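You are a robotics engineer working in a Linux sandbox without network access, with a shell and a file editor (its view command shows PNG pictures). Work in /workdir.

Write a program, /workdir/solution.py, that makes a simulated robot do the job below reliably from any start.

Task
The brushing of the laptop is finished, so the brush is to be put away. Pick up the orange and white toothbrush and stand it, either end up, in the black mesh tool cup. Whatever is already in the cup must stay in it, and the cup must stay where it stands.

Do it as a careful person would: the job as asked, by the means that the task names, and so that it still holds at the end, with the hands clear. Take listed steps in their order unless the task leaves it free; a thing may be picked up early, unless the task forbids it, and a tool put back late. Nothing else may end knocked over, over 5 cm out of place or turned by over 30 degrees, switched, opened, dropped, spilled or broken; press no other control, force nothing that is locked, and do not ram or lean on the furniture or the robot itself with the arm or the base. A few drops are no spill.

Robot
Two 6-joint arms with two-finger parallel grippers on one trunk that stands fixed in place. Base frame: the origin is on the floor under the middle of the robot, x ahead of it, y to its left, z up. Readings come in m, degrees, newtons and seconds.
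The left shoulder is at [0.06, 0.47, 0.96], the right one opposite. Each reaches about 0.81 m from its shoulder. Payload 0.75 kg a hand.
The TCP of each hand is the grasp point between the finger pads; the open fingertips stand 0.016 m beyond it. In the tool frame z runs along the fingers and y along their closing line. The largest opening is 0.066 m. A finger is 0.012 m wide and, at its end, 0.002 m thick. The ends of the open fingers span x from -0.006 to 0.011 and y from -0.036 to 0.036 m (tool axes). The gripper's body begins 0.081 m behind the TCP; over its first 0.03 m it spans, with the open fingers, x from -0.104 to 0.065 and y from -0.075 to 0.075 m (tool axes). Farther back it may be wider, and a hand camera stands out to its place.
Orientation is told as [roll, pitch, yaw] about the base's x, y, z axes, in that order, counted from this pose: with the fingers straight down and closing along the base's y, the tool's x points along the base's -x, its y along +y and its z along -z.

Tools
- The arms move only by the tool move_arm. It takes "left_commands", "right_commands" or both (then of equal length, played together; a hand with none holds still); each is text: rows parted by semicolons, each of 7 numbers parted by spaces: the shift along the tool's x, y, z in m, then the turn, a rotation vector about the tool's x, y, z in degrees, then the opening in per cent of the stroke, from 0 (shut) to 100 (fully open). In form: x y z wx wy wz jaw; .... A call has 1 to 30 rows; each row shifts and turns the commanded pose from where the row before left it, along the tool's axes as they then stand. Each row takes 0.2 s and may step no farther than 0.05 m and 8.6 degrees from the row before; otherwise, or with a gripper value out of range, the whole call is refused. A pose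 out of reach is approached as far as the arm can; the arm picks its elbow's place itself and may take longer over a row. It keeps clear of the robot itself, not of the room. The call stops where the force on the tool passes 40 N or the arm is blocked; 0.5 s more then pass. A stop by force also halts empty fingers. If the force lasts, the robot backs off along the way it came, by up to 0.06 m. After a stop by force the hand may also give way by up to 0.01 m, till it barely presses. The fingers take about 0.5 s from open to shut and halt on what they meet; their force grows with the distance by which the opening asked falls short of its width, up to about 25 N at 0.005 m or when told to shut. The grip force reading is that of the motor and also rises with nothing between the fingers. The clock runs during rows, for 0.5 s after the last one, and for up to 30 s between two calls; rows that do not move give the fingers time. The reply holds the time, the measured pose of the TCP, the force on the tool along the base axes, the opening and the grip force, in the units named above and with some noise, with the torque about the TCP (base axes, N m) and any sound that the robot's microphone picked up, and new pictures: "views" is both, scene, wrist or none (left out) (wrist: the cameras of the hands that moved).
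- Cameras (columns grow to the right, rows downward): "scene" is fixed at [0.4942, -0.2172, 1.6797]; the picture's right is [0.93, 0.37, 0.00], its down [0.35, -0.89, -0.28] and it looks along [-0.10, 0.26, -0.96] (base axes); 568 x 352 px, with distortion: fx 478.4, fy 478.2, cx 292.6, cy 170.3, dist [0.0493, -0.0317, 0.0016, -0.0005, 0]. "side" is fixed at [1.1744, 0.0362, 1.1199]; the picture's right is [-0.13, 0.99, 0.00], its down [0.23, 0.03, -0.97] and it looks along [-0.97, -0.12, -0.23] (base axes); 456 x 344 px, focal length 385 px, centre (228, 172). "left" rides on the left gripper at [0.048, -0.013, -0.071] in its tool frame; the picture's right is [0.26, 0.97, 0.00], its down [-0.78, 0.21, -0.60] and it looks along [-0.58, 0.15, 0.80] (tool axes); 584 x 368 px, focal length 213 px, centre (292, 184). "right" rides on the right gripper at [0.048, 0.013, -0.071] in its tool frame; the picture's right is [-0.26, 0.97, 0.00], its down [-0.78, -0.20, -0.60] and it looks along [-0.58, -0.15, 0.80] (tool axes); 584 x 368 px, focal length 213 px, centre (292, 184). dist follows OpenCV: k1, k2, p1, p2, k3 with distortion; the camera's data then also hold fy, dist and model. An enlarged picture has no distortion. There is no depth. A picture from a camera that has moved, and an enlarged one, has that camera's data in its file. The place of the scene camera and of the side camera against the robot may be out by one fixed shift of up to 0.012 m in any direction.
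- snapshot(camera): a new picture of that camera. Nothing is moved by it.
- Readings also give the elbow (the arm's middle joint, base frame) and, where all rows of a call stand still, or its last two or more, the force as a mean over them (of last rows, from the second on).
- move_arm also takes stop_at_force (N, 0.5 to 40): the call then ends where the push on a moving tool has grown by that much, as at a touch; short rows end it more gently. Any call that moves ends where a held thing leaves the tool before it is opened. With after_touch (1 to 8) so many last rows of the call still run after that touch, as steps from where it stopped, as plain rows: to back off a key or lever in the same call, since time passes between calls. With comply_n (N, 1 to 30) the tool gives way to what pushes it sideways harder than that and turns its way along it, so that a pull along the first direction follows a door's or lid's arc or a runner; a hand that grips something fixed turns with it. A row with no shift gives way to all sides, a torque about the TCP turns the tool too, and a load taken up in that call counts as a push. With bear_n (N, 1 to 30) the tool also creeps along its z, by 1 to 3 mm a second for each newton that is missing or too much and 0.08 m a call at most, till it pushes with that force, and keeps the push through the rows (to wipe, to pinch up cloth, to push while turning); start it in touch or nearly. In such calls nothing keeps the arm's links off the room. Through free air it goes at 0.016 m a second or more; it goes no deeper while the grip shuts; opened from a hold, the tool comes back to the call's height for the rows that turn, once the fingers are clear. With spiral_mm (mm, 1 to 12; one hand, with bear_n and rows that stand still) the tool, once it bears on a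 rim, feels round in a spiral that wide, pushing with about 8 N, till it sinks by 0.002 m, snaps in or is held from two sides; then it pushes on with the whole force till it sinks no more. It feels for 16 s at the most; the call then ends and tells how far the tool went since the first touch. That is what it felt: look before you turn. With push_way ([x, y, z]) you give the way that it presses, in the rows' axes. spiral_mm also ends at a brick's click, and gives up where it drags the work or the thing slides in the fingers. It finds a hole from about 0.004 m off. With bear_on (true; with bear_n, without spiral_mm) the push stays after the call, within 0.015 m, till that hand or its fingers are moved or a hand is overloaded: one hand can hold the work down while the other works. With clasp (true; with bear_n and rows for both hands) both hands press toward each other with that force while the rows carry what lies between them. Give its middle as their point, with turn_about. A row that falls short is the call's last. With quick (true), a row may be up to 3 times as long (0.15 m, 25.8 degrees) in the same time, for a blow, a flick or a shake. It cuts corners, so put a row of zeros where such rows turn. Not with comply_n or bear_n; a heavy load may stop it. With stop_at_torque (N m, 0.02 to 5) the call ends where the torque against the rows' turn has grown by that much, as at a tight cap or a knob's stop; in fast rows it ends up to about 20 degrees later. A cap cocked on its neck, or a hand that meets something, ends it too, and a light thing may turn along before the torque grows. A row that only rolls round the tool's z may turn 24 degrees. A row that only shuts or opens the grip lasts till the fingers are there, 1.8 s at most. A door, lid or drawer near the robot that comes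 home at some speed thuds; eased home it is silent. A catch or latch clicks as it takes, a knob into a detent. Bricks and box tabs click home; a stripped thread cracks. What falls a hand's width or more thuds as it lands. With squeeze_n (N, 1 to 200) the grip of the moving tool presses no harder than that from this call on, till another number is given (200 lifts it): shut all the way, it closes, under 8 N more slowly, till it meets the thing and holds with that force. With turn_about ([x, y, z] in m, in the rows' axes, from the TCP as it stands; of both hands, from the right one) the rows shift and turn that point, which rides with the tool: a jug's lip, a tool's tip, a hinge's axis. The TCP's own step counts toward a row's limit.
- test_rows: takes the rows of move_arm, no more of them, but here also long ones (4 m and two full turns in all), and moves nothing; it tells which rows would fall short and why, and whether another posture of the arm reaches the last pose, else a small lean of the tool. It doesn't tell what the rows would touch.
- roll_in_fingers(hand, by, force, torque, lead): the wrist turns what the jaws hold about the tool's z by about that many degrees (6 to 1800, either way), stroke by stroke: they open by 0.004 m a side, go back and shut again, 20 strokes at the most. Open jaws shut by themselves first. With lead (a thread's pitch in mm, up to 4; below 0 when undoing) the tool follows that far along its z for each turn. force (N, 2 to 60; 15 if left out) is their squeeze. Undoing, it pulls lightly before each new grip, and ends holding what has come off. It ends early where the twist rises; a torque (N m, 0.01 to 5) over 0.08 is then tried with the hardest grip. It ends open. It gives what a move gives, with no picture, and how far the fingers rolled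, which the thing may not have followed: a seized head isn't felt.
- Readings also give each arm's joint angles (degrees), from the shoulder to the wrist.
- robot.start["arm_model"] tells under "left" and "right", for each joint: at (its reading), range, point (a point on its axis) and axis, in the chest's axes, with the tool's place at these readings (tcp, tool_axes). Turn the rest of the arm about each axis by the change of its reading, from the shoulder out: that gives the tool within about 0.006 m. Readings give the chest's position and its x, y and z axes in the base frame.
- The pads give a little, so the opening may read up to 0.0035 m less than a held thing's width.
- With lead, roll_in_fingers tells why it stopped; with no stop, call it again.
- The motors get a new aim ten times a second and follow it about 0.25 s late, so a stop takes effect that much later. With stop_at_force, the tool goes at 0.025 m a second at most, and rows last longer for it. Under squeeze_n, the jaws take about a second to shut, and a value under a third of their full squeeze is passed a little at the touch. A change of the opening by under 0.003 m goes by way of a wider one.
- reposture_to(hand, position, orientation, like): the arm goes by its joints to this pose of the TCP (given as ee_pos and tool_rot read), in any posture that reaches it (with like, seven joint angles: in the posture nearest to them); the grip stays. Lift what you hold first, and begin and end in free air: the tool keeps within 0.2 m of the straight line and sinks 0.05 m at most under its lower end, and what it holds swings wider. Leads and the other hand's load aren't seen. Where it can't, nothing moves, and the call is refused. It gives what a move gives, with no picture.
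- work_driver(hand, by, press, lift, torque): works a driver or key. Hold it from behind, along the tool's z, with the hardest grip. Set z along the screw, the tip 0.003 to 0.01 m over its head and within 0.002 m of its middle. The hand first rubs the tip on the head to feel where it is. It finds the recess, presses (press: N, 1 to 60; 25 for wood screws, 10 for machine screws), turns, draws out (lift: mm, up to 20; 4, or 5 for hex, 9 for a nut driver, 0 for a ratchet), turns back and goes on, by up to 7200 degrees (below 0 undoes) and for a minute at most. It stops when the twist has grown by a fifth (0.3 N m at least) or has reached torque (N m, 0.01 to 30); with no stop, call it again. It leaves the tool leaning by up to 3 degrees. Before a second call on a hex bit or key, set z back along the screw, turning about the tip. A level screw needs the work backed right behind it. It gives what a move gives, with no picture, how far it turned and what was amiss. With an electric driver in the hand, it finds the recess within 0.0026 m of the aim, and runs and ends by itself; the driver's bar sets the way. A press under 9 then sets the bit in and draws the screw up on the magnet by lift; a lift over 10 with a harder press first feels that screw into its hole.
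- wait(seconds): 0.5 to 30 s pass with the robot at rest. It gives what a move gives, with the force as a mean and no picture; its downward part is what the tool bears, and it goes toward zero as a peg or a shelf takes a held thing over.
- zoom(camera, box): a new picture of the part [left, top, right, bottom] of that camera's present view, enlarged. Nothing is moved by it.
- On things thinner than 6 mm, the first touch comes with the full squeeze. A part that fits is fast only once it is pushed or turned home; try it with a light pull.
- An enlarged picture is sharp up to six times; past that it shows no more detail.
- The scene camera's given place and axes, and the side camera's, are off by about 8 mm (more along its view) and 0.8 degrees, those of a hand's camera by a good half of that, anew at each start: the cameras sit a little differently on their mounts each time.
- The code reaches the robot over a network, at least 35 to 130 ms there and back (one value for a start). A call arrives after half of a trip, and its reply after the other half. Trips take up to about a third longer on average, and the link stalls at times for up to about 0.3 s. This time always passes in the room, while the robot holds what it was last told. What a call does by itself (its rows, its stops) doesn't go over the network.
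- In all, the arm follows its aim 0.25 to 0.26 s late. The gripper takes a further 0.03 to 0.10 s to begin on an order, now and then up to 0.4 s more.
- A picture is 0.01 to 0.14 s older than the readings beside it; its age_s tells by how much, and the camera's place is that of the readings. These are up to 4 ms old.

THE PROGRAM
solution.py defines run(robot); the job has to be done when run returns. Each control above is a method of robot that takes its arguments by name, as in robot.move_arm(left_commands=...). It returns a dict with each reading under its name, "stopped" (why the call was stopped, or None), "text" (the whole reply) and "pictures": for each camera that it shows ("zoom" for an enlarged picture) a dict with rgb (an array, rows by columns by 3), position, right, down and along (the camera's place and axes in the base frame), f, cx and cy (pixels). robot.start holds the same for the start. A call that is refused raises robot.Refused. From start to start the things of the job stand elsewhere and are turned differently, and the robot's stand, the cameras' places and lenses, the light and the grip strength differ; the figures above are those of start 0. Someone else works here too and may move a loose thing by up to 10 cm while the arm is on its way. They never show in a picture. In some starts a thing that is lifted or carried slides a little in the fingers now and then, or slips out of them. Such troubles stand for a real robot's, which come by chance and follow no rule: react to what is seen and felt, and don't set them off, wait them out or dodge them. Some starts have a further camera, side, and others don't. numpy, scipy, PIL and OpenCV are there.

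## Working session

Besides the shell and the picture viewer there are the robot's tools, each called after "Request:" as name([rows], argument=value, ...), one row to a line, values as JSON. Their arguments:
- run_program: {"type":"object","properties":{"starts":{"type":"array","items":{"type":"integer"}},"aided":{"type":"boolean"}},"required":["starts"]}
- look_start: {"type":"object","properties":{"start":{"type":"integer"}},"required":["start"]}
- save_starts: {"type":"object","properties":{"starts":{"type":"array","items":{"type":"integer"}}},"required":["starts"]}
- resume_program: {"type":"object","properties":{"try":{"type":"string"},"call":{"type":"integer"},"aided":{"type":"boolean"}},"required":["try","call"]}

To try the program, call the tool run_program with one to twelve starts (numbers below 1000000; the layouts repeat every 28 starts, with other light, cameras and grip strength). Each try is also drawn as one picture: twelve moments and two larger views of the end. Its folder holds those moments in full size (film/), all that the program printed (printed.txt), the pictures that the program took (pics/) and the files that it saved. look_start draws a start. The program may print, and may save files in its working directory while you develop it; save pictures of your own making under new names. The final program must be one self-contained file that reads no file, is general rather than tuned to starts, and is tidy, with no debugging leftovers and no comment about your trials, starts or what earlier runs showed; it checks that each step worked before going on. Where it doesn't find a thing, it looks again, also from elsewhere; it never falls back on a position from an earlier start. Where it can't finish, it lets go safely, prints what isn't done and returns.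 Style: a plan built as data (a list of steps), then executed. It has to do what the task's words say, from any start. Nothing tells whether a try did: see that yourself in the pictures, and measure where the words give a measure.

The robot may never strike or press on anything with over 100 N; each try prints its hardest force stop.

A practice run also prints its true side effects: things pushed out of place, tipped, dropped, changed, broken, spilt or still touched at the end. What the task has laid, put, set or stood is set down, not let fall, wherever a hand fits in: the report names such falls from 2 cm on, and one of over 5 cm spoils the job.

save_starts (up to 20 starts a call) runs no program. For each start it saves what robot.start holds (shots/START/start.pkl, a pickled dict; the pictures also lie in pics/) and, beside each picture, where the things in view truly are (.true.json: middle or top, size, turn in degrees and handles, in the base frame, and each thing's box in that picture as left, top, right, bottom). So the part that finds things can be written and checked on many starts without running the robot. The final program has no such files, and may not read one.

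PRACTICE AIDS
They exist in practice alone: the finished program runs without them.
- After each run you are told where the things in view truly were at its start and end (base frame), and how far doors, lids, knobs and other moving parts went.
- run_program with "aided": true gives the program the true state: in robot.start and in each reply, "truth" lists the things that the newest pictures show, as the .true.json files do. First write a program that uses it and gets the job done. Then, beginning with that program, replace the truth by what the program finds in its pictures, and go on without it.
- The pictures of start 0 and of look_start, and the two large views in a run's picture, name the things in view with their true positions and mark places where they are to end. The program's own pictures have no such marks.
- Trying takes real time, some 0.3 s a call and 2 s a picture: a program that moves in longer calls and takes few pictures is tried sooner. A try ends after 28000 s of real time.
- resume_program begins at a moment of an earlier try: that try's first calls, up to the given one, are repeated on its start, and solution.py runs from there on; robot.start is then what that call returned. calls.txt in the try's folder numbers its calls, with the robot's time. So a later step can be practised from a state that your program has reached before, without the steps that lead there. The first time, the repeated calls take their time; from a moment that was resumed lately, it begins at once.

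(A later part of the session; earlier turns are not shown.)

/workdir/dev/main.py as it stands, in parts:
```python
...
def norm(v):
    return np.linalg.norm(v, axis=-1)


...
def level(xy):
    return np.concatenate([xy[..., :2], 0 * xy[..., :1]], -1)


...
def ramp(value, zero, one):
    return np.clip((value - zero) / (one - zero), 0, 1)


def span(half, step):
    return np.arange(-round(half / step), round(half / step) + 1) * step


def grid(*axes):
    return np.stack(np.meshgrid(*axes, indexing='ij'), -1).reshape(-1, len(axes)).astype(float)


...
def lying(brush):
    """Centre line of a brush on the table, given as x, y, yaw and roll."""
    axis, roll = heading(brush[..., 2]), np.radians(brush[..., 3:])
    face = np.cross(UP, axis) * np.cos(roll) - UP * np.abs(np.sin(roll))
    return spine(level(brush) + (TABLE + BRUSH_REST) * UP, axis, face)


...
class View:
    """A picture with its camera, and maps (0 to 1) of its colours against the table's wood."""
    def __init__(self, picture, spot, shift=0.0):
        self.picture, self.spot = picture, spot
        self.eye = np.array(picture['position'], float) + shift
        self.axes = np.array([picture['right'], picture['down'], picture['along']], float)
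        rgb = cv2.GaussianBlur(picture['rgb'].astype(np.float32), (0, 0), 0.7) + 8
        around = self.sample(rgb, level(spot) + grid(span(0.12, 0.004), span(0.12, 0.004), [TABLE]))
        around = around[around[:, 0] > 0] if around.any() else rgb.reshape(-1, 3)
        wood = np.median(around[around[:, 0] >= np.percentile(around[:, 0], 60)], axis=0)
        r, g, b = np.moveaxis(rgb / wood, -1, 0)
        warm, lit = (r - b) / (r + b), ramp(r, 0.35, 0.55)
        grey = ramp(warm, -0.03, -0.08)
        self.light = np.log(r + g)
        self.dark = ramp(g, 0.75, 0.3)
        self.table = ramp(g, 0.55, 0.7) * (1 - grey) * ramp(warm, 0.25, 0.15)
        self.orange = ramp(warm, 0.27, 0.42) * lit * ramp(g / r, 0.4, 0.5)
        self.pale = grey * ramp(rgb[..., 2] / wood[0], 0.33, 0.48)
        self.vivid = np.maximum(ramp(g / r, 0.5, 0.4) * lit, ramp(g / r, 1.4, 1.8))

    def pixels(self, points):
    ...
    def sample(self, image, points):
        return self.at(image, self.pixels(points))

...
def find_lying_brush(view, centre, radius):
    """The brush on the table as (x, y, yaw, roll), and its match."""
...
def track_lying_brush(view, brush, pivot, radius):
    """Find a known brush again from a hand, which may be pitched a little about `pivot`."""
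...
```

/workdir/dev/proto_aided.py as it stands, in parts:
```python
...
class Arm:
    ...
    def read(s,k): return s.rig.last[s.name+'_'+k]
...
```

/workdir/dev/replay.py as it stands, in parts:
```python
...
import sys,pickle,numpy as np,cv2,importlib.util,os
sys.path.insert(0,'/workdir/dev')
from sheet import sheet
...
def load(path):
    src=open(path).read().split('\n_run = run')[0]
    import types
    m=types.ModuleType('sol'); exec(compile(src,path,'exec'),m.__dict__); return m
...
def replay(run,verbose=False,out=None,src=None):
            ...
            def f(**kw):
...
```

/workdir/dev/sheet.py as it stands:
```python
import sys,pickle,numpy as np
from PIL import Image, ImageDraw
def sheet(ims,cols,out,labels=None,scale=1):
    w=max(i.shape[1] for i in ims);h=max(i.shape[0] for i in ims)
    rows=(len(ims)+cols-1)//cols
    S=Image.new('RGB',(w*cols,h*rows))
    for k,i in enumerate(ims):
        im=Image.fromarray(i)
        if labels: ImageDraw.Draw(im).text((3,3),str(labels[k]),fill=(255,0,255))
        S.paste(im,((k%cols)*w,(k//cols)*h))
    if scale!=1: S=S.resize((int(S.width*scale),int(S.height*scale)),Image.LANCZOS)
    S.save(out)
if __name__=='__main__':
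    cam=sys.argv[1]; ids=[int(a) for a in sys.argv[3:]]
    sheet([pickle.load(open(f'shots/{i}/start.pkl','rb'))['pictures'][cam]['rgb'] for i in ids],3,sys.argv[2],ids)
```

Request:
run_program(starts=[2,4,5,8,9,10], aided=true)

```text
start 2: the program ran to its end; ended at 84 s after 61 calls; force stops 0; side effects: none; picture: runs/008_start2/film.png
truly, at the start (base frame, m): orange toothbrush middle [0.513, -0.031, 0.777], turned -22.0 degrees; mesh tool cup middle [0.53, -0.13, 0.82], turned -90.0 degrees; teal precision screwdriver middle [0.524, -0.146, 0.84], turned -98.0 degrees; grey precision screwdriver middle [0.54, -0.123, 0.83], turned -143.0 degrees; wad of old tape middle [0.519, -0.211, 0.775]; wad of old tape middle [0.5, -0.48, 0.775]; right arrow key middle [0.547, 0.106, 0.787], slid to -0.0 (shut 0.0, open 0.001); right click key middle [0.49, 0.227, 0.787], slid to -0.0 (shut 0.0, open 0.001); down arrow key middle [0.548, 0.126, 0.787], slid to -0.0 (shut 0.0, open 0.001); left arrow key middle [0.548, 0.146, 0.787], slid to -0.0 (shut 0.0, open 0.001); page down key middle [0.559, 0.105, 0.787], slid to -0.0 (shut 0.0, open 0.001); up arrow key middle [0.56, 0.125, 0.787], slid to -0.0 (shut 0.0, open 0.001); page up key middle [0.56, 0.146, 0.787], slid to -0.0 (shut 0.0, open 0.001); loose letter t keycap middle [0.665, -0.185, 0.771], turned -78.0 degrees; right ctrl key middle [0.558, 0.165, 0.787], slid to -0.0 (shut 0.0, open 0.001); right shift key middle [0.575, 0.119, 0.787], slid to -0.0 (shut 0.0, open 0.001)
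truly, at the end (base frame, m): orange toothbrush middle [0.517, -0.111, 0.853], turned -51.0 degrees; mesh tool cup middle [0.529, -0.129, 0.82], turned -90.0 degrees; teal precision screwdriver middle [0.522, -0.131, 0.837], turned -73.0 degrees; right click key middle [0.49, 0.227, 0.787], slid to -0.0 (shut 0.0, open 0.001); touchpad middle [0.518, 0.246, 0.787], slid to -0.0 (shut 0.0, open 0.001); wad of old tape middle [0.5, -0.48, 0.775]; wad of old tape middle [0.519, -0.211, 0.775]; grey precision screwdriver middle [0.541, -0.12, 0.831], turned -136.0 degrees; fn key middle [0.562, 0.329, 0.787], slid to -0.0 (shut 0.0, open 0.001); home key middle [0.562, 0.314, 0.787], slid to -0.0 (shut 0.0, open 0.001); left ctrl key middle [0.562, 0.348, 0.787], slid to -0.0 (shut 0.0, open 0.001); left alt key middle [0.561, 0.297, 0.787], slid to -0.0 (shut 0.0, open 0.001); space key middle [0.56, 0.248, 0.787], slid to -0.0 (shut 0.0, open 0.001); row of bristles middle [0.542, -0.145, 0.8], turned to -0.0 degrees (shut -55.0, open 55.0); letter z key middle [0.579, 0.319, 0.787], slid to -0.0 (shut 0.0, open 0.001); left shift key middle [0.58, 0.343, 0.787], slid to -0.0 (shut 0.0, open 0.001)
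truly, parts that move: right arrow key slides from 0 (shut) to 1 (open) mm: -0 at the start, -0 to -0 on the way, -0 at the end; right click key slides from 0 (shut) to 1 (open) mm: -0 at the start, -0 to -0 on the way, -0 at the end; down arrow key slides from 0 (shut) to 1 (open) mm: -0 at the start, -0 to -0 on the way, -0 at the end; left arrow key slides from 0 (shut) to 1 (open) mm: -0 at the start, -0 to -0 on the way, -0 at the end; page down key slides from 0 (shut) to 1 (open) mm: -0 at the start, -0 to -0 on the way, -0 at the end; up arrow key slides from 0 (shut) to 1 (open) mm: -0 at the start, -0 to -0 on the way, -0 at the end; page up key slides from 0 (shut) to 1 (open) mm: -0 at the start, -0 to -0 on the way, -0 at the end; right ctrl key slides from 0 (shut) to 1 (open) mm: -0 at the start, -0 to -0 on the way, -0 at the end
The toothbrush stands in the cup.

start 4: the program ran to its end; ended at 82 s after 55 calls; force stops 0; side effects: none; picture: runs/008_start4/film.png
truly, at the start (base frame, m): orange toothbrush middle [0.57, 0.039, 0.777], turned 175.0 degrees; mesh tool cup middle [0.53, -0.13, 0.82], turned -90.0 degrees; teal precision screwdriver middle [0.524, -0.146, 0.84], turned -98.0 degrees; grey precision screwdriver middle [0.54, -0.123, 0.83], turned -143.0 degrees; wad of old tape middle [0.519, -0.211, 0.775]; right click key middle [0.49, 0.227, 0.787], slid to -0.0 (shut 0.0, open 0.001); right arrow key middle [0.547, 0.106, 0.787], slid to -0.0 (shut 0.0, open 0.001); down arrow key middle [0.548, 0.126, 0.787], slid to -0.0 (shut 0.0, open 0.001); left arrow key middle [0.548, 0.146, 0.787], slid to -0.0 (shut 0.0, open 0.001); page down key middle [0.559, 0.105, 0.787], slid to -0.0 (shut 0.0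, open 0.001); up arrow key middle [0.56, 0.125, 0.787], slid to -0.0 (shut 0.0, open 0.001); page up key middle [0.56, 0.146, 0.787], slid to -0.0 (shut 0.0, open 0.001); right ctrl key middle [0.558, 0.165, 0.787], slid to -0.0 (shut 0.0, open 0.001); right shift key middle [0.575, 0.119, 0.787], slid to -0.0 (shut 0.0, open 0.001); touchpad middle [0.518, 0.246, 0.787], slid to -0.0 (shut 0.0, open 0.001); menu key middle [0.559, 0.183, 0.787], slid to -0.0 (shut 0.0, open 0.001)
truly, at the end (base frame, m): orange toothbrush middle [0.49, -0.124, 0.86], turned 173.0 degrees; mesh tool cup middle [0.519, -0.133, 0.82], turned -99.0 degrees; row of bristles middle [0.456, -0.118, 0.945], turned to 0.0 degrees (shut -55.0, open 55.0); row of bristles middle [0.457, -0.118, 0.942], turned to 0.0 degrees (shut -55.0, open 55.0); row of bristles middle [0.458, -0.118, 0.939], turned to 0.0 degrees (shut -55.0, open 55.0); row of bristles middle [0.459, -0.119, 0.936], turned to 0.0 degrees (shut -55.0, open 55.0); row of bristles middle [0.461, -0.119, 0.934], turned to 0.0 degrees (shut -55.0, open 55.0); row of bristles middle [0.462, -0.119, 0.931], turned to 0.0 degrees (shut -55.0, open 55.0); row of bristles middle [0.463, -0.119, 0.928], turned to 0.0 degrees (shut -55.0, open 55.0); row of bristles middle [0.464, -0.119, 0.925], turned to 0.0 degrees (shut -55.0, open 55.0); row of bristles middle [0.465, -0.119, 0.923], turned to 0.0 degrees (shut -55.0, open 55.0); teal precision screwdriver middle [0.512, -0.147, 0.839], turned -107.0 degrees; right click key middle [0.49, 0.227, 0.787], slid to -0.0 (shut 0.0, open 0.001); touchpad middle [0.518, 0.246, 0.787], slid to -0.0 (shut 0.0, open 0.001); grey precision screwdriver middle [0.532, -0.127, 0.831],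 turned -146.0 degrees; wad of old tape middle [0.519, -0.211, 0.775]
truly, parts that move: right click key slides from 0 (shut) to 1 (open) mm: -0 at the start, -0 to -0 on the way, -0 at the end; right arrow key slides from 0 (shut) to 1 (open) mm: -0 at the start, -0 to -0 on the way, -0 at the end; down arrow key slides from 0 (shut) to 1 (open) mm: -0 at the start, -0 to -0 on the way, -0 at the end; left arrow key slides from 0 (shut) to 1 (open) mm: -0 at the start, -0 to -0 on the way, -0 at the end; page down key slides from 0 (shut) to 1 (open) mm: -0 at the start, -0 to -0 on the way, -0 at the end; up arrow key slides from 0 (shut) to 1 (open) mm: -0 at the start, -0 to -0 on the way, -0 at the end; page up key slides from 0 (shut) to 1 (open) mm: -0 at the start, -0 to -0 on the way, -0 at the end; right ctrl key slides from 0 (shut) to 1 (open) mm: -0 at the start, -0 to -0 on the way, -0 at the end
The toothbrush stands in the cup.

start 5: the program ran to its end; ended at 116 s after 58 calls; force stops 0; side effects: none; picture: runs/008_start5/film.png
truly, at the start (base frame, m): orange toothbrush middle [0.535, -0.027, 0.779], turned -180.0 degrees; mesh tool cup middle [0.53, -0.13, 0.82], turned -90.0 degrees; teal precision screwdriver middle [0.524, -0.146, 0.84], turned -98.0 degrees; grey precision screwdriver middle [0.54, -0.123, 0.83], turned -143.0 degrees; wad of old tape middle [0.519, -0.211, 0.775]; right click key middle [0.49, 0.227, 0.787], slid to -0.0 (shut 0.0, open 0.001); right arrow key middle [0.547, 0.106, 0.787], slid to -0.0 (shut 0.0, open 0.001); down arrow key middle [0.548, 0.126, 0.787], slid to -0.0 (shut 0.0, open 0.001); left arrow key middle [0.548, 0.146, 0.787], slid to -0.0 (shut 0.0, open 0.001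); page down key middle [0.559, 0.105, 0.787], slid to -0.0 (shut 0.0, open 0.001); wad of old tape middle [0.5, -0.48, 0.775]; up arrow key middle [0.56, 0.125, 0.787], slid to -0.0 (shut 0.0, open 0.001); touchpad middle [0.518, 0.246, 0.787], slid to -0.0 (shut 0.0, open 0.001); page up key middle [0.56, 0.146, 0.787], slid to -0.0 (shut 0.0, open 0.001); right ctrl key middle [0.558, 0.165, 0.787], slid to -0.0 (shut 0.0, open 0.001); menu key middle [0.559, 0.183, 0.787], slid to -0.0 (shut 0.0, open 0.001)
truly, at the end (base frame, m): orange toothbrush middle [0.535, -0.027, 0.779], turned -180.0 degrees; mesh tool cup middle [0.53, -0.13, 0.82], turned -90.0 degrees; teal precision screwdriver middle [0.524, -0.146, 0.84], turned -98.0 degrees; right click key middle [0.49, 0.227, 0.787], slid to -0.0 (shut 0.0, open 0.001); touchpad middle [0.518, 0.246, 0.787], slid to -0.0 (shut 0.0, open 0.001); wad of old tape middle [0.5, -0.48, 0.775]; wad of old tape middle [0.519, -0.211, 0.775]; fn key middle [0.562, 0.329, 0.787], slid to -0.0 (shut 0.0, open 0.001); home key middle [0.562, 0.314, 0.787], slid to -0.0 (shut 0.0, open 0.001); left alt key middle [0.561, 0.297, 0.787], slid to -0.0 (shut 0.0, open 0.001); left ctrl key middle [0.562, 0.348, 0.787], slid to -0.0 (shut 0.0, open 0.001); grey precision screwdriver middle [0.54, -0.123, 0.83], turned -143.0 degrees; space key middle [0.56, 0.248, 0.787], slid to -0.0 (shut 0.0, open 0.001); letter z key middle [0.579, 0.319, 0.787], slid to -0.0 (shut 0.0, open 0.001); letter x key middle [0.579, 0.3, 0.787], slid to -0.0 (shut 0.0, open 0.001); left shift key middle [0.58, 0.343, 0.787], slid to -0.0 (shut 0.0, open 0.001)
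truly, parts that move: right click key slides from 0 (shut) to 1 (open) mm: -0 at the start, -0 to -0 on the way, -0 at the end; right arrow key slides from 0 (shut) to 1 (open) mm: -0 at the start, -0 to -0 on the way, -0 at the end; down arrow key slides from 0 (shut) to 1 (open) mm: -0 at the start, -0 to -0 on the way, -0 at the end; left arrow key slides from 0 (shut) to 1 (open) mm: -0 at the start, -0 to -0 on the way, -0 at the end; page down key slides from 0 (shut) to 1 (open) mm: -0 at the start, -0 to -0 on the way, -0 at the end; up arrow key slides from 0 (shut) to 1 (open) mm: -0 at the start, -0 to -0 on the way, -0 at the end; touchpad slides from 0 (shut) to 1 (open) mm: -0 at the start, -0 to -0 on the way, -0 at the end; page up key slides from 0 (shut) to 1 (open) mm: -0 at the start, -0 to -0 on the way, -0 at the end
Could not centre the fingers on it: the brush is no longer where it was.
Could not centre the fingers on it: the brush is no longer where it was.
Could not centre the fingers on it: the brush is no longer where it was.
Could not centre the fingers on it: the brush is no longer where it was.
Could not centre the fingers on it: the brush is no longer where it was.
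Could not centre the fingers on it: the brush is no longer where it was.
Could not centre the fingers on it: the brush is no longer where it was.
Could not centre the fingers on it: the brush is no longer where it was.
Not done: the toothbrush was not seen to stand in the cup.

start 8: the program ran to its end; ended at 79 s after 56 calls; force stops 0; side effects: none; picture: runs/008_start8/film.png
truly, at the start (base frame, m): orange toothbrush middle [0.582, 0.047, 0.777], turned 8.0 degrees; mesh tool cup middle [0.58, -0.08, 0.82], turned -90.0 degrees; teal precision screwdriver middle [0.574, -0.096, 0.84], turned -98.0 degrees; grey precision screwdriver middle [0.59, -0.073, 0.83], turned -143.0 degrees; wad of old tape middle [0.569, -0.161, 0.775]; right click key middle [0.541, 0.277, 0.787], slid to -0.0 (shut 0.0, open 0.001); right arrow key middle [0.597, 0.155, 0.787], slid to -0.0 (shut 0.0, open 0.001); down arrow key middle [0.598, 0.176, 0.787], slid to -0.0 (shut 0.0, open 0.001); page down key middle [0.609, 0.155, 0.787], slid to -0.0 (shut 0.0, open 0.001); left arrow key middle [0.598, 0.196, 0.787], slid to -0.0 (shut 0.0, open 0.001); up arrow key middle [0.61, 0.175, 0.787], slid to -0.0 (shut 0.0, open 0.001); page up key middle [0.61, 0.196, 0.787], slid to -0.0 (shut 0.0, open 0.001); right ctrl key middle [0.608, 0.215, 0.787], slid to -0.0 (shut 0.0, open 0.001); right shift key middle [0.625, 0.169, 0.787], slid to -0.0 (shut 0.0, open 0.001); touchpad middle [0.568, 0.296, 0.787], slid to -0.0 (shut 0.0, open 0.001); menu key middle [0.609, 0.233, 0.787], slid to -0.0 (shut 0.0, open 0.001)
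truly, at the end (base frame, m): orange toothbrush middle [0.55, -0.07, 0.856], turned -9.0 degrees; mesh tool cup middle [0.575, -0.076, 0.82], turned -86.0 degrees; right click key middle [0.541, 0.277, 0.787], slid to -0.0 (shut 0.0, open 0.001); touchpad middle [0.568, 0.296, 0.787], slid to -0.0 (shut 0.0, open 0.001); wad of old tape middle [0.55, -0.43, 0.775]; teal precision screwdriver middle [0.574, -0.09, 0.837], turned -98.0 degrees; ink pad middle [0.445, -0.58, 0.76], turned -90.0 degrees; left alt key middle [0.611, 0.347, 0.787], slid to -0.0 (shut 0.0, open 0.001); space key middle [0.61, 0.298, 0.787], slid to -0.0 (shut 0.0, open 0.001); home key middle [0.612, 0.364, 0.787], slid to -0.0 (shut 0.0, open 0.001); fn key middle [0.612, 0.379, 0.787], slid to -0.0 (shut 0.0, open 0.001); left ctrl key middle [0.612, 0.398, 0.787], slid to -0.0 (shut 0.0, open 0.001); right alt key middle [0.609, 0.249, 0.787], slid to -0.0 (shut 0.0, open 0.001)
truly, parts that move: right click key slides from 0 (shut) to 1 (open) mm: -0 at the start, -0 to -0 on the way, -0 at the end; right arrow key slides from 0 (shut) to 1 (open) mm: -0 at the start, -0 to -0 on the way, -0 at the end; down arrow key slides from 0 (shut) to 1 (open) mm: -0 at the start, -0 to -0 on the way, -0 at the end; page down key slides from 0 (shut) to 1 (open) mm: -0 at the start, -0 to -0 on the way, -0 at the end; left arrow key slides from 0 (shut) to 1 (open) mm: -0 at the start, -0 to -0 on the way, -0 at the end; up arrow key slides from 0 (shut) to 1 (open) mm: -0 at the start, -0 to -0 on the way, -0 at the end; page up key slides from 0 (shut) to 1 (open) mm: -0 at the start, -0 to -0 on the way, -0 at the end; right ctrl key slides from 0 (shut) to 1 (open) mm: -0 at the start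, -0 to -0 on the way, -0 at the end
The toothbrush stands in the cup.

start 9: the program ran to its end; ended at 71 s after 54 calls; force stops 0; side effects: none; picture: runs/008_start9/film.png
truly, at the start (base frame, m): orange toothbrush middle [0.574, -0.023, 0.777], turned -1.0 degrees; mesh tool cup middle [0.53, -0.13, 0.82], turned -90.0 degrees; teal precision screwdriver middle [0.524, -0.146, 0.84], turned -98.0 degrees; grey precision screwdriver middle [0.54, -0.123, 0.83], turned -143.0 degrees; right arrow key middle [0.547, 0.106, 0.787], slid to -0.0 (shut 0.0, open 0.001); right click key middle [0.49, 0.227, 0.787], slid to -0.0 (shut 0.0, open 0.001); down arrow key middle [0.548, 0.126, 0.787], slid to -0.0 (shut 0.0, open 0.001); page down key middle [0.559, 0.105, 0.787], slid to -0.0 (shut 0.0, open 0.001); left arrow key middle [0.548, 0.146, 0.787], slid to -0.0 (shut 0.0, open 0.001); up arrow key middle [0.56, 0.125, 0.787], slid to -0.0 (shut 0.0, open 0.001); page up key middle [0.56, 0.146, 0.787], slid to -0.0 (shut 0.0, open 0.001); wad of old tape middle [0.519, -0.211, 0.775]; right ctrl key middle [0.558, 0.165, 0.787], slid to -0.0 (shut 0.0, open 0.001); right shift key middle [0.575, 0.119, 0.787], slid to -0.0 (shut 0.0, open 0.001); menu key middle [0.559, 0.183, 0.787], slid to -0.0 (shut 0.0, open 0.001); touchpad middle [0.518, 0.246, 0.787], slid to -0.0 (shut 0.0, open 0.001)
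truly, at the end (base frame, m): orange toothbrush middle [0.509, -0.117, 0.857], turned -25.0 degrees; mesh tool cup middle [0.53, -0.13, 0.82], turned -90.0 degrees; teal precision screwdriver middle [0.524, -0.146, 0.839], turned -98.0 degrees; right click key middle [0.49, 0.227, 0.787], slid to -0.0 (shut 0.0, open 0.001); touchpad middle [0.518, 0.246, 0.787], slid to -0.0 (shut 0.0, open 0.001); home key middle [0.562, 0.314, 0.787], slid to -0.0 (shut 0.0, open 0.001); fn key middle [0.562, 0.329, 0.787], slid to -0.0 (shut 0.0, open 0.001); left alt key middle [0.561, 0.297, 0.787], slid to -0.0 (shut 0.0, open 0.001); left ctrl key middle [0.562, 0.348, 0.787], slid to -0.0 (shut 0.0, open 0.001); wad of old tape middle [0.519, -0.211, 0.775]; wad of old tape middle [0.5, -0.48, 0.775]; grey precision screwdriver middle [0.541, -0.123, 0.83], turned -142.0 degrees; space key middle [0.56, 0.248, 0.787], slid to -0.0 (shut 0.0, open 0.001); letter z key middle [0.579, 0.319, 0.787], slid to -0.0 (shut 0.0, open 0.001); letter x key middle [0.579, 0.3, 0.787], slid to -0.0 (shut 0.0, open 0.001); left shift key middle [0.58, 0.343, 0.787], slid to -0.0 (shut 0.0, open 0.001)
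truly, parts that move: right arrow key slides from 0 (shut) to 1 (open) mm: -0 at the start, -0 to -0 on the way, -0 at the end; right click key slides from 0 (shut) to 1 (open) mm: -0 at the start, -0 to -0 on the way, -0 at the end; down arrow key slides from 0 (shut) to 1 (open) mm: -0 at the start, -0 to -0 on the way, -0 at the end; page down key slides from 0 (shut) to 1 (open) mm: -0 at the start, -0 to -0 on the way, -0 at the end; left arrow key slides from 0 (shut) to 1 (open) mm: -0 at the start, -0 to -0 on the way, -0 at the end; up arrow key slides from 0 (shut) to 1 (open) mm: -0 at the start, -0 to -0 on the way, -0 at the end; page up key slides from 0 (shut) to 1 (open) mm: -0 at the start, -0 to -0 on the way, -0 at the end; right ctrl key slides from 0 (shut) to 1 (open) mm: -0 at the start, -0 to -0 on the way, -0 at the end
The toothbrush stands in the cup.

start 10: the program ran to its end; ended at 80 s after 57 calls; force stops 0; side effects: none; picture: runs/008_start10/film.png
truly, at the start (base frame, m): orange toothbrush middle [0.589, 0.089, 0.779], turned 179.0 degrees; mesh tool cup middle [0.58, -0.08, 0.82], turned -90.0 degrees; teal precision screwdriver middle [0.574, -0.096, 0.84], turned -98.0 degrees; right click key middle [0.54, 0.277, 0.787], slid to -0.0 (shut 0.0, open 0.001); right arrow key middle [0.597, 0.156, 0.787], slid to -0.0 (shut 0.0, open 0.001); down arrow key middle [0.598, 0.176, 0.787], slid to -0.0 (shut 0.0, open 0.001); left arrow key middle [0.598, 0.196, 0.787], slid to -0.0 (shut 0.0, open 0.001); touchpad middle [0.568, 0.296, 0.787], slid to -0.0 (shut 0.0, open 0.001); page down key middle [0.609, 0.155, 0.787], slid to -0.0 (shut 0.0, open 0.001); up arrow key middle [0.61, 0.175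, 0.787], slid to -0.0 (shut 0.0, open 0.001); page up key middle [0.61, 0.196, 0.787], slid to -0.0 (shut 0.0, open 0.001); right ctrl key middle [0.608, 0.215, 0.787], slid to -0.0 (shut 0.0, open 0.001); grey precision screwdriver middle [0.59, -0.073, 0.83], turned -143.0 degrees; menu key middle [0.609, 0.233, 0.787], slid to -0.0 (shut 0.0, open 0.001); right shift key middle [0.625, 0.169, 0.787], slid to -0.0 (shut 0.0, open 0.001); slash key middle [0.626, 0.203, 0.787], slid to -0.0 (shut 0.0, open 0.001)
truly, at the end (base frame, m): orange toothbrush middle [0.552, -0.061, 0.864], turned 162.0 degrees; mesh tool cup middle [0.58, -0.08, 0.82], turned -90.0 degrees; row of bristles middle [0.529, -0.054, 0.952], turned to 0.0 degrees (shut -55.0, open 55.0); row of bristles middle [0.529, -0.055, 0.949], turned to 0.0 degrees (shut -55.0, open 55.0); row of bristles middle [0.53, -0.055, 0.947], turned to 0.0 degrees (shut -55.0, open 55.0); row of bristles middle [0.531, -0.055, 0.944], turned to 0.0 degrees (shut -55.0, open 55.0); row of bristles middle [0.532, -0.055, 0.941], turned to 0.0 degrees (shut -55.0, open 55.0); row of bristles middle [0.533, -0.056, 0.938], turned to 0.0 degrees (shut -55.0, open 55.0); row of bristles middle [0.534, -0.056, 0.935], turned to 0.0 degrees (shut -55.0, open 55.0); row of bristles middle [0.534, -0.056, 0.932], turned to 0.0 degrees (shut -55.0, open 55.0); right click key middle [0.54, 0.277, 0.787], slid to -0.0 (shut 0.0, open 0.001); teal precision screwdriver middle [0.574, -0.096, 0.84], turned -98.0 degrees; wad of old tape middle [0.55, -0.43, 0.775]; touchpad middle [0.568, 0.296, 0.787], slid to -0.0 (shut 0.0, open 0.001); ink pad middle [0.445, -0.58, 0.76], turned -90.0 degrees
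truly, parts that move: right click key slides from 0 (shut) to 1 (open) mm: -0 at the start, -0 to -0 on the way, -0 at the end; right arrow key slides from 0 (shut) to 1 (open) mm: -0 at the start, -0 to -0 on the way, -0 at the end; down arrow key slides from 0 (shut) to 1 (open) mm: -0 at the start, -0 to -0 on the way, -0 at the end; left arrow key slides from 0 (shut) to 1 (open) mm: -0 at the start, -0 to -0 on the way, -0 at the end; touchpad slides from 0 (shut) to 1 (open) mm: -0 at the start, -0 to -0 on the way, -0 at the end; page down key slides from 0 (shut) to 1 (open) mm: -0 at the start, -0 to -0 on the way, -0 at the end; up arrow key slides from 0 (shut) to 1 (open) mm: -0 at the start, -0 to -0 on the way, -0 at the end; page up key slides from 0 (shut) to 1 (open) mm: -0 at the start, -0 to -0 on the way, -0 at the end
Could not centre the fingers on it: the brush is no longer where it was.
The toothbrush stands in the cup.
```

```bash
cd /workdir; WRIST=1 python3 dev/replay.py runs/008_start5 -p /tmp/a.png | head -12;  WRIST=1 python3 dev/replay.py runs/008_start10 -p /tmp/b.png | head -30; python3 - <<'E'
from PIL import Image
a=Image.open('/tmp/a.png'); b=Image.open('/tmp/b.png')
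S=Image.new('RGB',(b.width,368*3)); S.paste(a.crop((0,0,a.width,368)),(0,0)); S.paste(b.crop((0,0,b.width,736)),(0,368)); S.save('/tmp/c.png')
E
```

```text
   grip left (28, False, np.float64(45.0), np.float64(0.0), 55)
   [7] wrist match 0.34 [  0.546  -0.016 181.768 105.   ] d [11.  0.]
Could not centre the fingers on it: the brush is no longer where it was.
   grip left (28, False, np.float64(45.0), np.float64(-5.0), 55)
   [14] wrist match 0.20 [  0.546  -0.016 181.337 105.   ] d [10.  1.]
Could not centre the fingers on it: the brush is no longer where it was.
   grip left (28, False, np.float64(45.0), np.float64(-5.0), 55)
   [21] wrist match 0.20 [  0.543  -0.017 181.23  105.   ] d [ 4. -1.]
Could not centre the fingers on it: the brush is no longer where it was.
   grip left (28, False, np.float64(45.0), np.float64(-5.0), 55)
   [28] wrist match 0.18 [  0.545  -0.016 180.932 105.   ] d [10.  1.]
Could not centre the fingers on it: the brush is no longer where it was.
   grip left (28, False, np.float64(30.0), np.float64(5.0), 55)
   [7] wrist match 0.13 [  0.594   0.095 179.818  90.   ] d [7. 4.]
Could not centre the fingers on it: the brush is no longer where it was.
   grip left (28, False, np.float64(30.0), np.float64(5.0), 55)
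   [14] wrist match 0.41 [  0.604   0.089 177.315  90.   ] d [17. -3.]
   [17] wrist match 0.56 [  0.6     0.087 177.315  90.   ] d [-4. -3.]
   [19] wrist match 0.66 [  0.596   0.084 176.815  90.   ] d [-4. -3.]
   [36] held match 0.55 dpinch [ 1. -5.  0.] dtip [-10.   6.   0.] tip [ 0.554 -0.072  0.947]
   way [-0.94   0.342  0.   ] axis [-0.14   0.003  0.99 ] toolz [ 0.813 -0.452 -0.367] shift [-0.008  0.001  0.   ]
   [39] held match 0.52 dpinch [3. 3. 0.] dtip [-3. -6. -1.] tip [ 0.563 -0.082  0.912]
   [41] held match 0.50 dpinch [2. 6. 0.] dtip [ 1.  3. -3.] tip [ 0.564 -0.073  0.854]
   [57] standing 0.56
The toothbrush stands in the cup.
```

View /tmp/c.png

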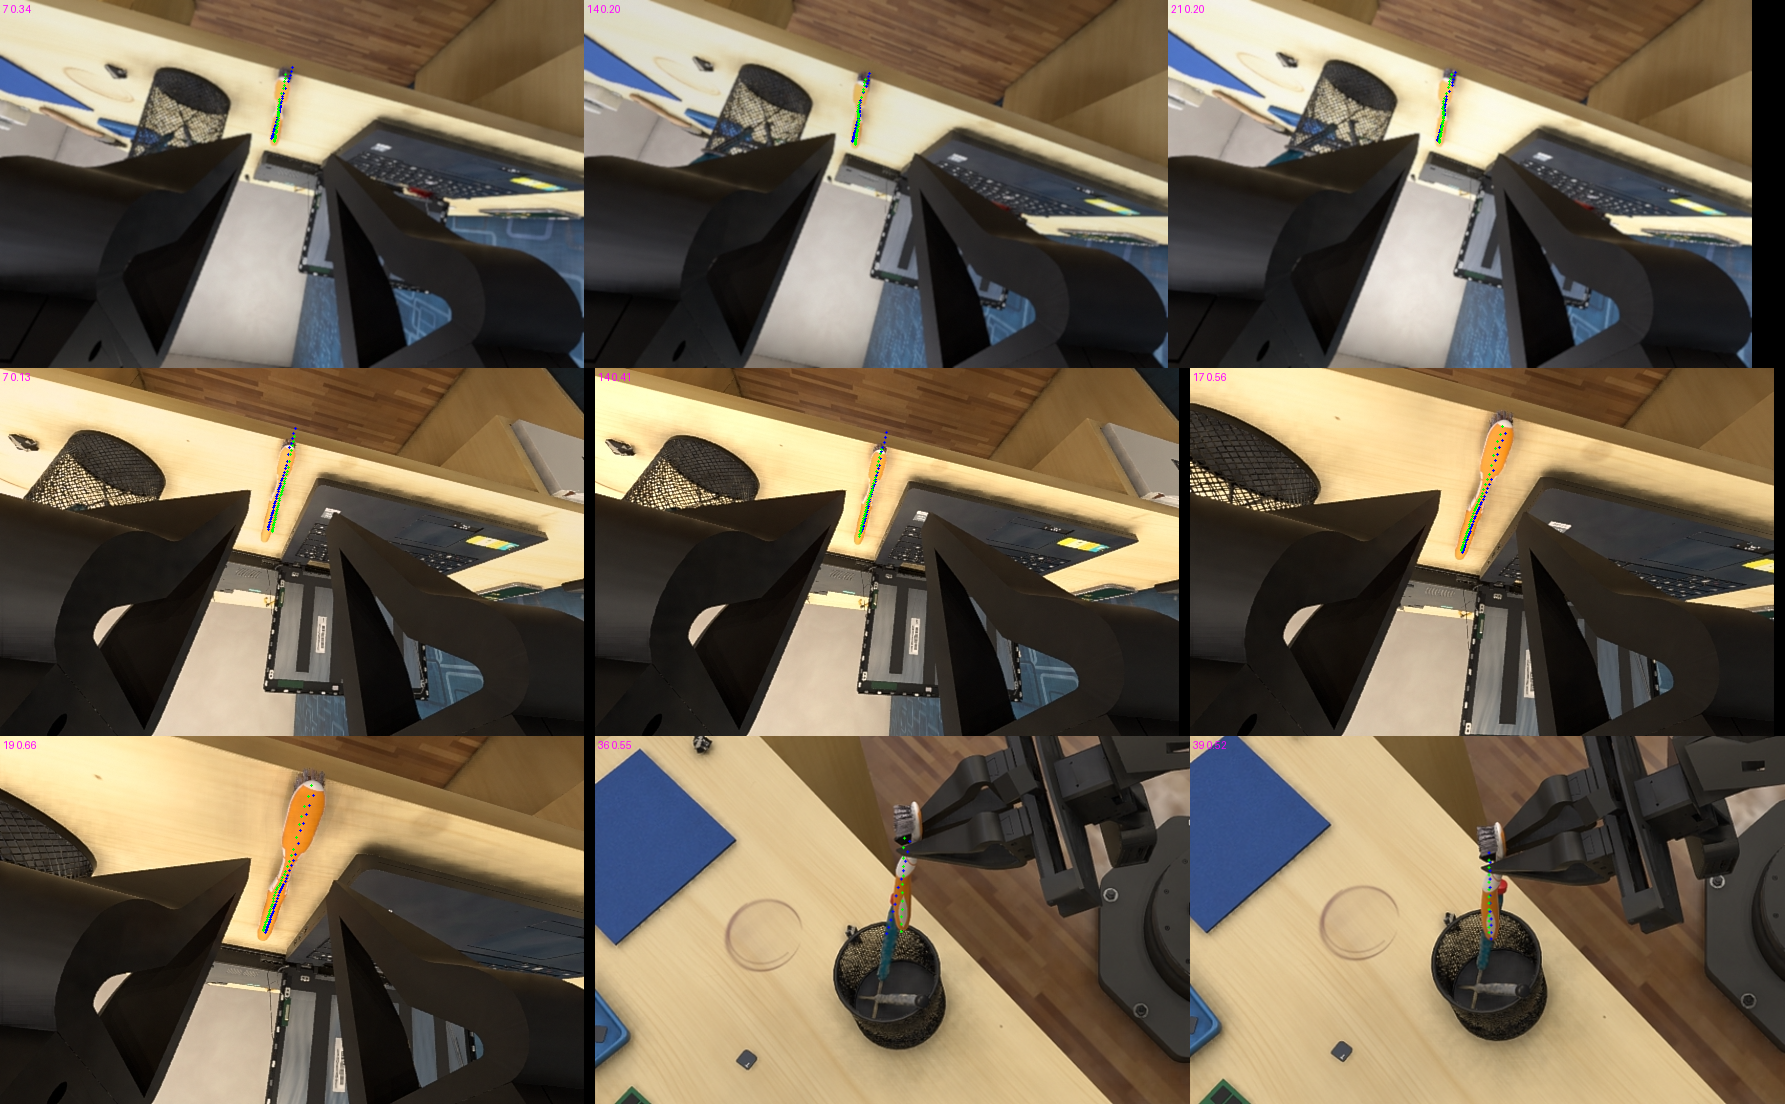

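```bash
cd /workdir; cat > dev/calls.py <<'E'
"""collect the inputs of the perception functions of logged runs"""
import sys; sys.path.insert(0,'/workdir/dev')
import replay,io,contextlib,pickle,os,numpy as np
def collect(run,names=('find_held_brush','track_lying_brush','match_standing_brush')):
    cache=run+'/calls.pkl'
    if os.path.exists(cache): return pickle.load(open(cache,'rb'))
    calls=[]; old=replay.load
    def ld(p):
        M=old(p)
        for n in names:
            def mk(f,n):
                def g(v,*a):
                    r=f(v,*a)
                    calls.append((n,dict(picture=v.picture,spot=getattr(v,'spot',None),shift=v.eye-np.array(v.picture['position']),sticks=getattr(v,'_sticks',[])),a,r)); return r
                return g
            setattr(M,n,mk(getattr(M,n),n))
        ig=M.View.ignore
        def ignore(self,sticks): self._sticks=sticks; return ig(self,sticks)
        M.View.ignore=ignore
        return M
    replay.load=ld
    with contextlib.redirect_stdout(io.StringIO()): replay.replay(run)
    replay.load=old
    pickle.dump(calls,open(cache,'wb'))
    return calls
def view(N,d):
    return N.View(d['picture'],d['spot'],d['shift']).ignore(d['sticks'])
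if __name__=='__main__':
    for r in sys.argv[1:]: print(r,len(collect(r)))
E
nproc; for s in 2 4 5 8 9 10; do python3 dev/calls.py runs/008_start$s & done; wait
cat > /tmp/t.py <<'E'
import sys; sys.path.insert(0,'/workdir/dev')
import replay,calls,numpy as np,cv2
from sheet import sheet
N=replay.load('/workdir/dev/main.py')
ims=[]
for s in (2,4,5,8,9,10):
    n,d,a,r=[c for c in calls.collect(f'runs/008_start{s}') if c[0].startswith('track')][0]
    v=calls.view(N,d); u=v.pixels(N.lying(r[0])).mean(0).astype(int)
    y0=max(0,u[1]-70); sl=np.s_[y0:y0+140,u[0]-45:u[0]+45]
    rgb=cv2.GaussianBlur(v.picture['rgb'].astype(np.float32),(0,0),0.7)+8
    around=v.sample(rgb,N.level(v.spot)+N.grid(N.span(0.12,0.004),N.span(0.12,0.004),[N.TABLE])); around=around[around[:,0]>0]
    wood=np.median(around[around[:,0]>=np.percentile(around[:,0],60)],axis=0)
    q=rgb/wood; warm=(q[...,0]-q[...,2])/(q[...,0]+q[...,2])
    print(s,'wood',wood,'match',r[1],'warm on line',v.sample(warm,N.lying(r[0]))[::3].round(2))
    for im in (v.picture['rgb'],np.dstack([np.clip(warm*2+0.3,0,1)]*3)*255,np.dstack([v.orange,v.pale,v.pale])*255):
        ims.append(cv2.resize(im[sl].astype(np.uint8),None,fx=2.2,fy=2.2,interpolation=cv2.INTER_NEAREST))
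sheet(ims,9,'/tmp/a.png')
E
python3 /tmp/t.py
```

```text
2
runs/008_start4 7
runs/008_start9 7
runs/008_start8 7
runs/008_start10 8
runs/008_start2 8
runs/008_start5 8
2 wood [262.791 262.629 222.334] match 0.378136029708156 warm on line [ 0.35 -0.02 -0.08 -0.07  0.1   0.35  0.21 -0.02 -0.06 -0.02 -0.01 -0.01 -0.03]
4 wood [251.086 239.746 196.721] match 0.6830332121980346 warm on line [ 0.03  0.17 -0.01 -0.09 -0.07  0.21  0.41  0.36 -0.07 -0.09 -0.11 -0.13 -0.14]
5 wood [248.798 236.443 198.178] match 0.34311275662363866 warm on line [ 0.34  0.35  0.36  0.37  0.38  0.39  0.35  0.29  0.24  0.25  0.34  0.34 -0.08]
8 wood [262.535 255.659 193.879] match 0.6512535051572655 warm on line [ 0.42  0.17 -0.1  -0.08  0.25  0.38  0.15 -0.01 -0.12 -0.03 -0.04 -0.03  0.04]
9 wood [251.463 235.547 180.424] match 0.6200366181252235 warm on line [ 0.09  0.51  0.16 -0.14 -0.15 -0.1   0.35  0.51  0.01 -0.12 -0.12 -0.14 -0.18]
10 wood [262.343 238.717 183.618] match 0.1345957778199274 warm on line [0.12 0.16 0.18 0.24 0.25 0.31 0.06 0.09 0.09 0.16 0.33 0.23 0.23]
```

View /tmp/a.png

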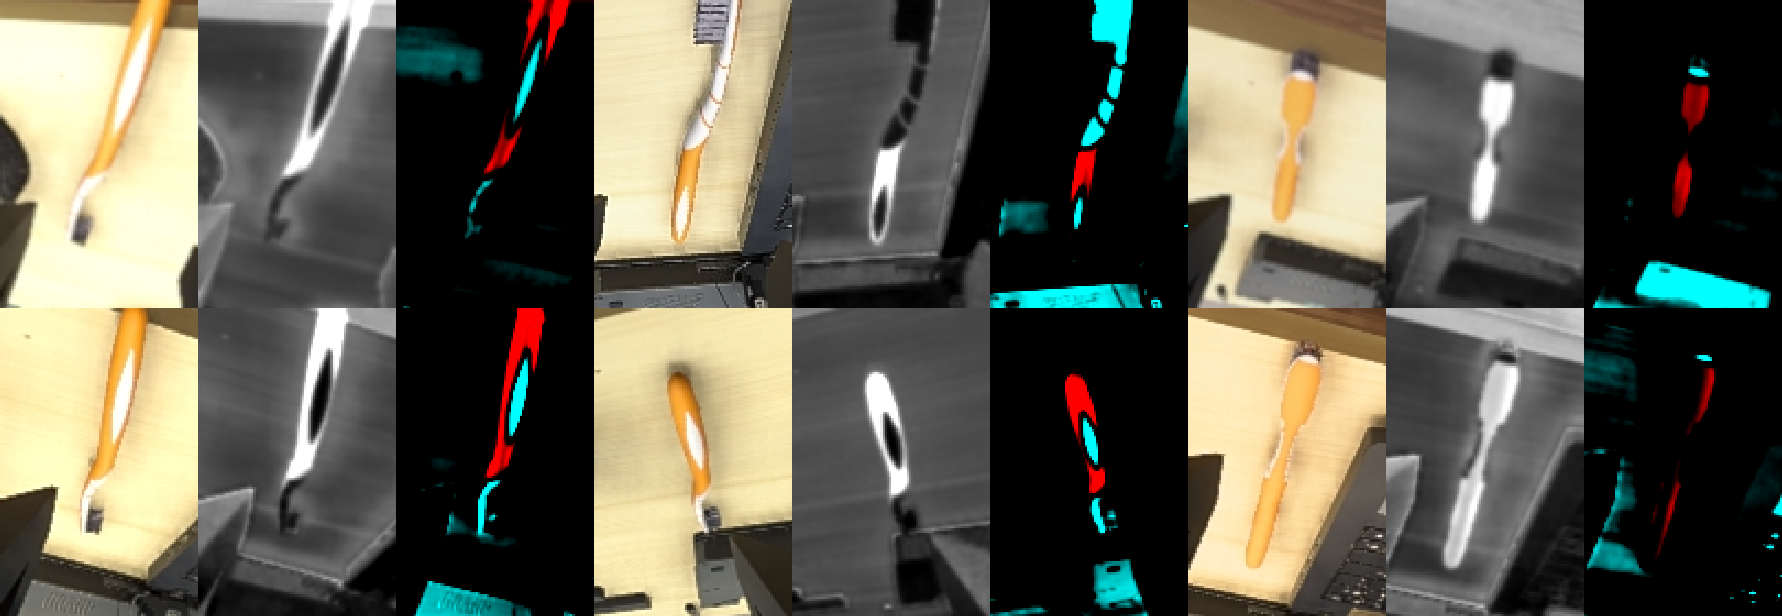

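```bash
cd /workdir; python3 - <<'E'
s=open('dev/main.py').read()
a="        self.orange = ramp(warm, 0.27, 0.42) * lit * ramp(g / r, 0.4, 0.5)\n"
assert a in s
open('/tmp/new.py','w').write(s.replace(a,"        self.orange = np.maximum(ramp(warm, 0.27, 0.42) * lit, ramp(r - b, 0.25, 0.42)) * ramp(g / r, 0.4, 0.5)\n"))
E
cat > /tmp/t.py <<'E'
import sys; sys.path.insert(0,'/workdir/dev')
import replay,calls,numpy as np,cv2,pickle,json
O=replay.load('/workdir/dev/main.py'); N=replay.load('/tmp/new.py')
for s in (2,4,5,8,9,10):
    row=[]
    for n,d,a,r in calls.collect(f'runs/008_start{s}')[:7]:
        q=getattr(N,n)(calls.view(N,d),*a)
        if n.startswith('track'):
            null=N.track_lying_brush(calls.view(N,d),a[0]+[0,-0.07,0,0],*a[1:])[1],N.track_lying_brush(calls.view(N,d),a[0]+[0,0.07,0,0],*a[1:])[1]
            row.append('w %.2f>%.2f (%.2f %.2f) d%.0f'%(r[1],q[1],*null,1000*np.linalg.norm((q[0]-r[0])[:2])))
        elif n.startswith('find'): row.append('h %.2f>%.2f d%.0f'%(r[2],q[2],1000*np.linalg.norm(q[1]-r[1])))
        else: row.append('s %.2f>%.2f'%(r,q))
    print(s,' | '.join(row))
row=[]
for s in range(40):
    st=pickle.load(open(f'shots/{s}/start.pkl','rb'))
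    o=O.find_lying_brush(O.View(st['pictures']['scene'],O.WORK_AREA),O.WORK_AREA,0.36)
    n=N.find_lying_brush(N.View(st['pictures']['scene'],O.WORK_AREA),O.WORK_AREA,0.36)
    T={t['name']:t for t in json.load(open(f'shots/{s}/pics/000_scene.true.json'))['things']}['orange toothbrush']
    row.append('%d: %.2f>%.2f e%.0f,%.0f y%.0f'%(s,o[1],n[1],1000*np.linalg.norm(o[0][:2]-T['centre'][:2]),1000*np.linalg.norm(n[0][:2]-T['centre'][:2]),(n[0][2]-T['yaw']+180)%360-180))
print(' | '.join(row))
E
python3 /tmp/t.py
```

```text
2 w 0.38>0.55 (0.00 0.39) d1 | w 0.71>0.77 (0.00 0.00) d0 | w 0.74>0.73 (0.01 0.00) d3 | h 0.82>0.83 d0 | h 0.87>0.79 d10 | h 0.85>0.83 d7 | h 0.73>0.73 d3
4 w 0.68>0.73 (0.02 0.18) d1 | w 0.74>0.76 (0.00 0.13) d0 | w 0.67>0.69 (0.00 0.17) d0 | h 0.75>0.78 d3 | h 0.76>0.78 d1 | h 0.74>0.76 d0 | s 0.62>0.62
5 w 0.34>0.69 (0.00 0.01) d2 | w 0.20>0.67 (-0.00 0.01) d5 | w 0.20>0.64 (0.00 0.02) d3 | w 0.18>0.70 (0.00 0.02) d12 | w 0.12>0.61 (0.00 0.01) d4 | w 0.20>0.67 (0.00 0.01) d7 | w 0.21>0.70 (0.00 0.01) d9
8 w 0.65>0.72 (0.00 0.08) d1 | w 0.70>0.76 (0.00 0.01) d1 | w 0.79>0.82 (0.01 0.02) d0 | h 0.56>0.57 d5 | h 0.57>0.62 d14 | h 0.65>0.67 d10 | s 0.60>0.61
9 w 0.62>0.73 (0.00 0.00) d8 | w 0.63>0.70 (0.00 0.00) d1 | w 0.69>0.74 (0.00 0.00) d0 | h 0.80>0.81 d0 | h 0.79>0.81 d0 | h 0.79>0.81 d0 | s 0.69>0.60
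10 w 0.13>0.69 (0.08 0.11) d11 | w 0.41>0.74 (0.09 0.10) d9 | w 0.56>0.75 (0.14 0.06) d5 | w 0.66>0.77 (0.21 0.00) d1 | h 0.55>0.56 d0 | h 0.52>0.51 d9 | h 0.50>0.49 d4
0: 0.22>0.37 e23,24 y-0 | 1: 0.54>0.64 e8,7 y0 | 2: 0.25>0.38 e4,3 y-0 | 3: 0.53>0.61 e11,11 y1 | 4: 0.55>0.64 e6,6 y0 | 5: 0.50>0.74 e10,11 y-1 | 6: 0.51>0.60 e3,3 y1 | 7: 0.51>0.62 e13,13 y1 | 8: 0.15>0.29 e17,15 y-1 | 9: 0.52>0.60 e14,15 y-1 | 10: 0.69>0.78 e3,2 y-0 | 11: 0.28>0.43 e52,83 y179 | 12: 0.49>0.60 e12,14 y-1 | 13: 0.36>0.46 e11,11 y-1 | 14: 0.57>0.63 e14,14 y0 | 15: 0.50>0.57 e15,15 y0 | 16: 0.27>0.42 e83,81 y179 | 17: 0.43>0.55 e9,10 y-0 | 18: 0.50>0.56 e9,10 y-1 | 19: 0.30>0.45 e26,25 y-1 | 20: 0.56>0.65 e10,10 y-0 | 21: 0.49>0.62 e22,22 y1 | 22: 0.49>0.59 e7,7 y-0 | 23: 0.47>0.58 e11,9 y0 | 24: 0.39>0.52 e16,16 y-0 | 25: 0.55>0.64 e8,10 y-1 | 26: 0.32>0.44 e9,7 y-1 | 27: 0.71>0.80 e3,4 y0 | 28: 0.27>0.43 e20,19 y1 | 29: 0.49>0.57 e11,9 y-1 | 30: 0.60>0.68 e5,5 y0 | 31: 0.43>0.51 e5,5 y-1 | 32: 0.52>0.62 e10,11 y-1 | 33: 0.69>0.79 e8,8 y1 | 34: 0.38>0.49 e16,16 y-1 | 35: 0.50>0.62 e20,21 y1 | 36: 0.35>0.49 e21,20 y-0 | 37: 0.47>0.55 e12,13 y-0 | 38: 0.69>0.80 e9,9 y-0 | 39: 0.37>0.50 e31,30 y-1
```

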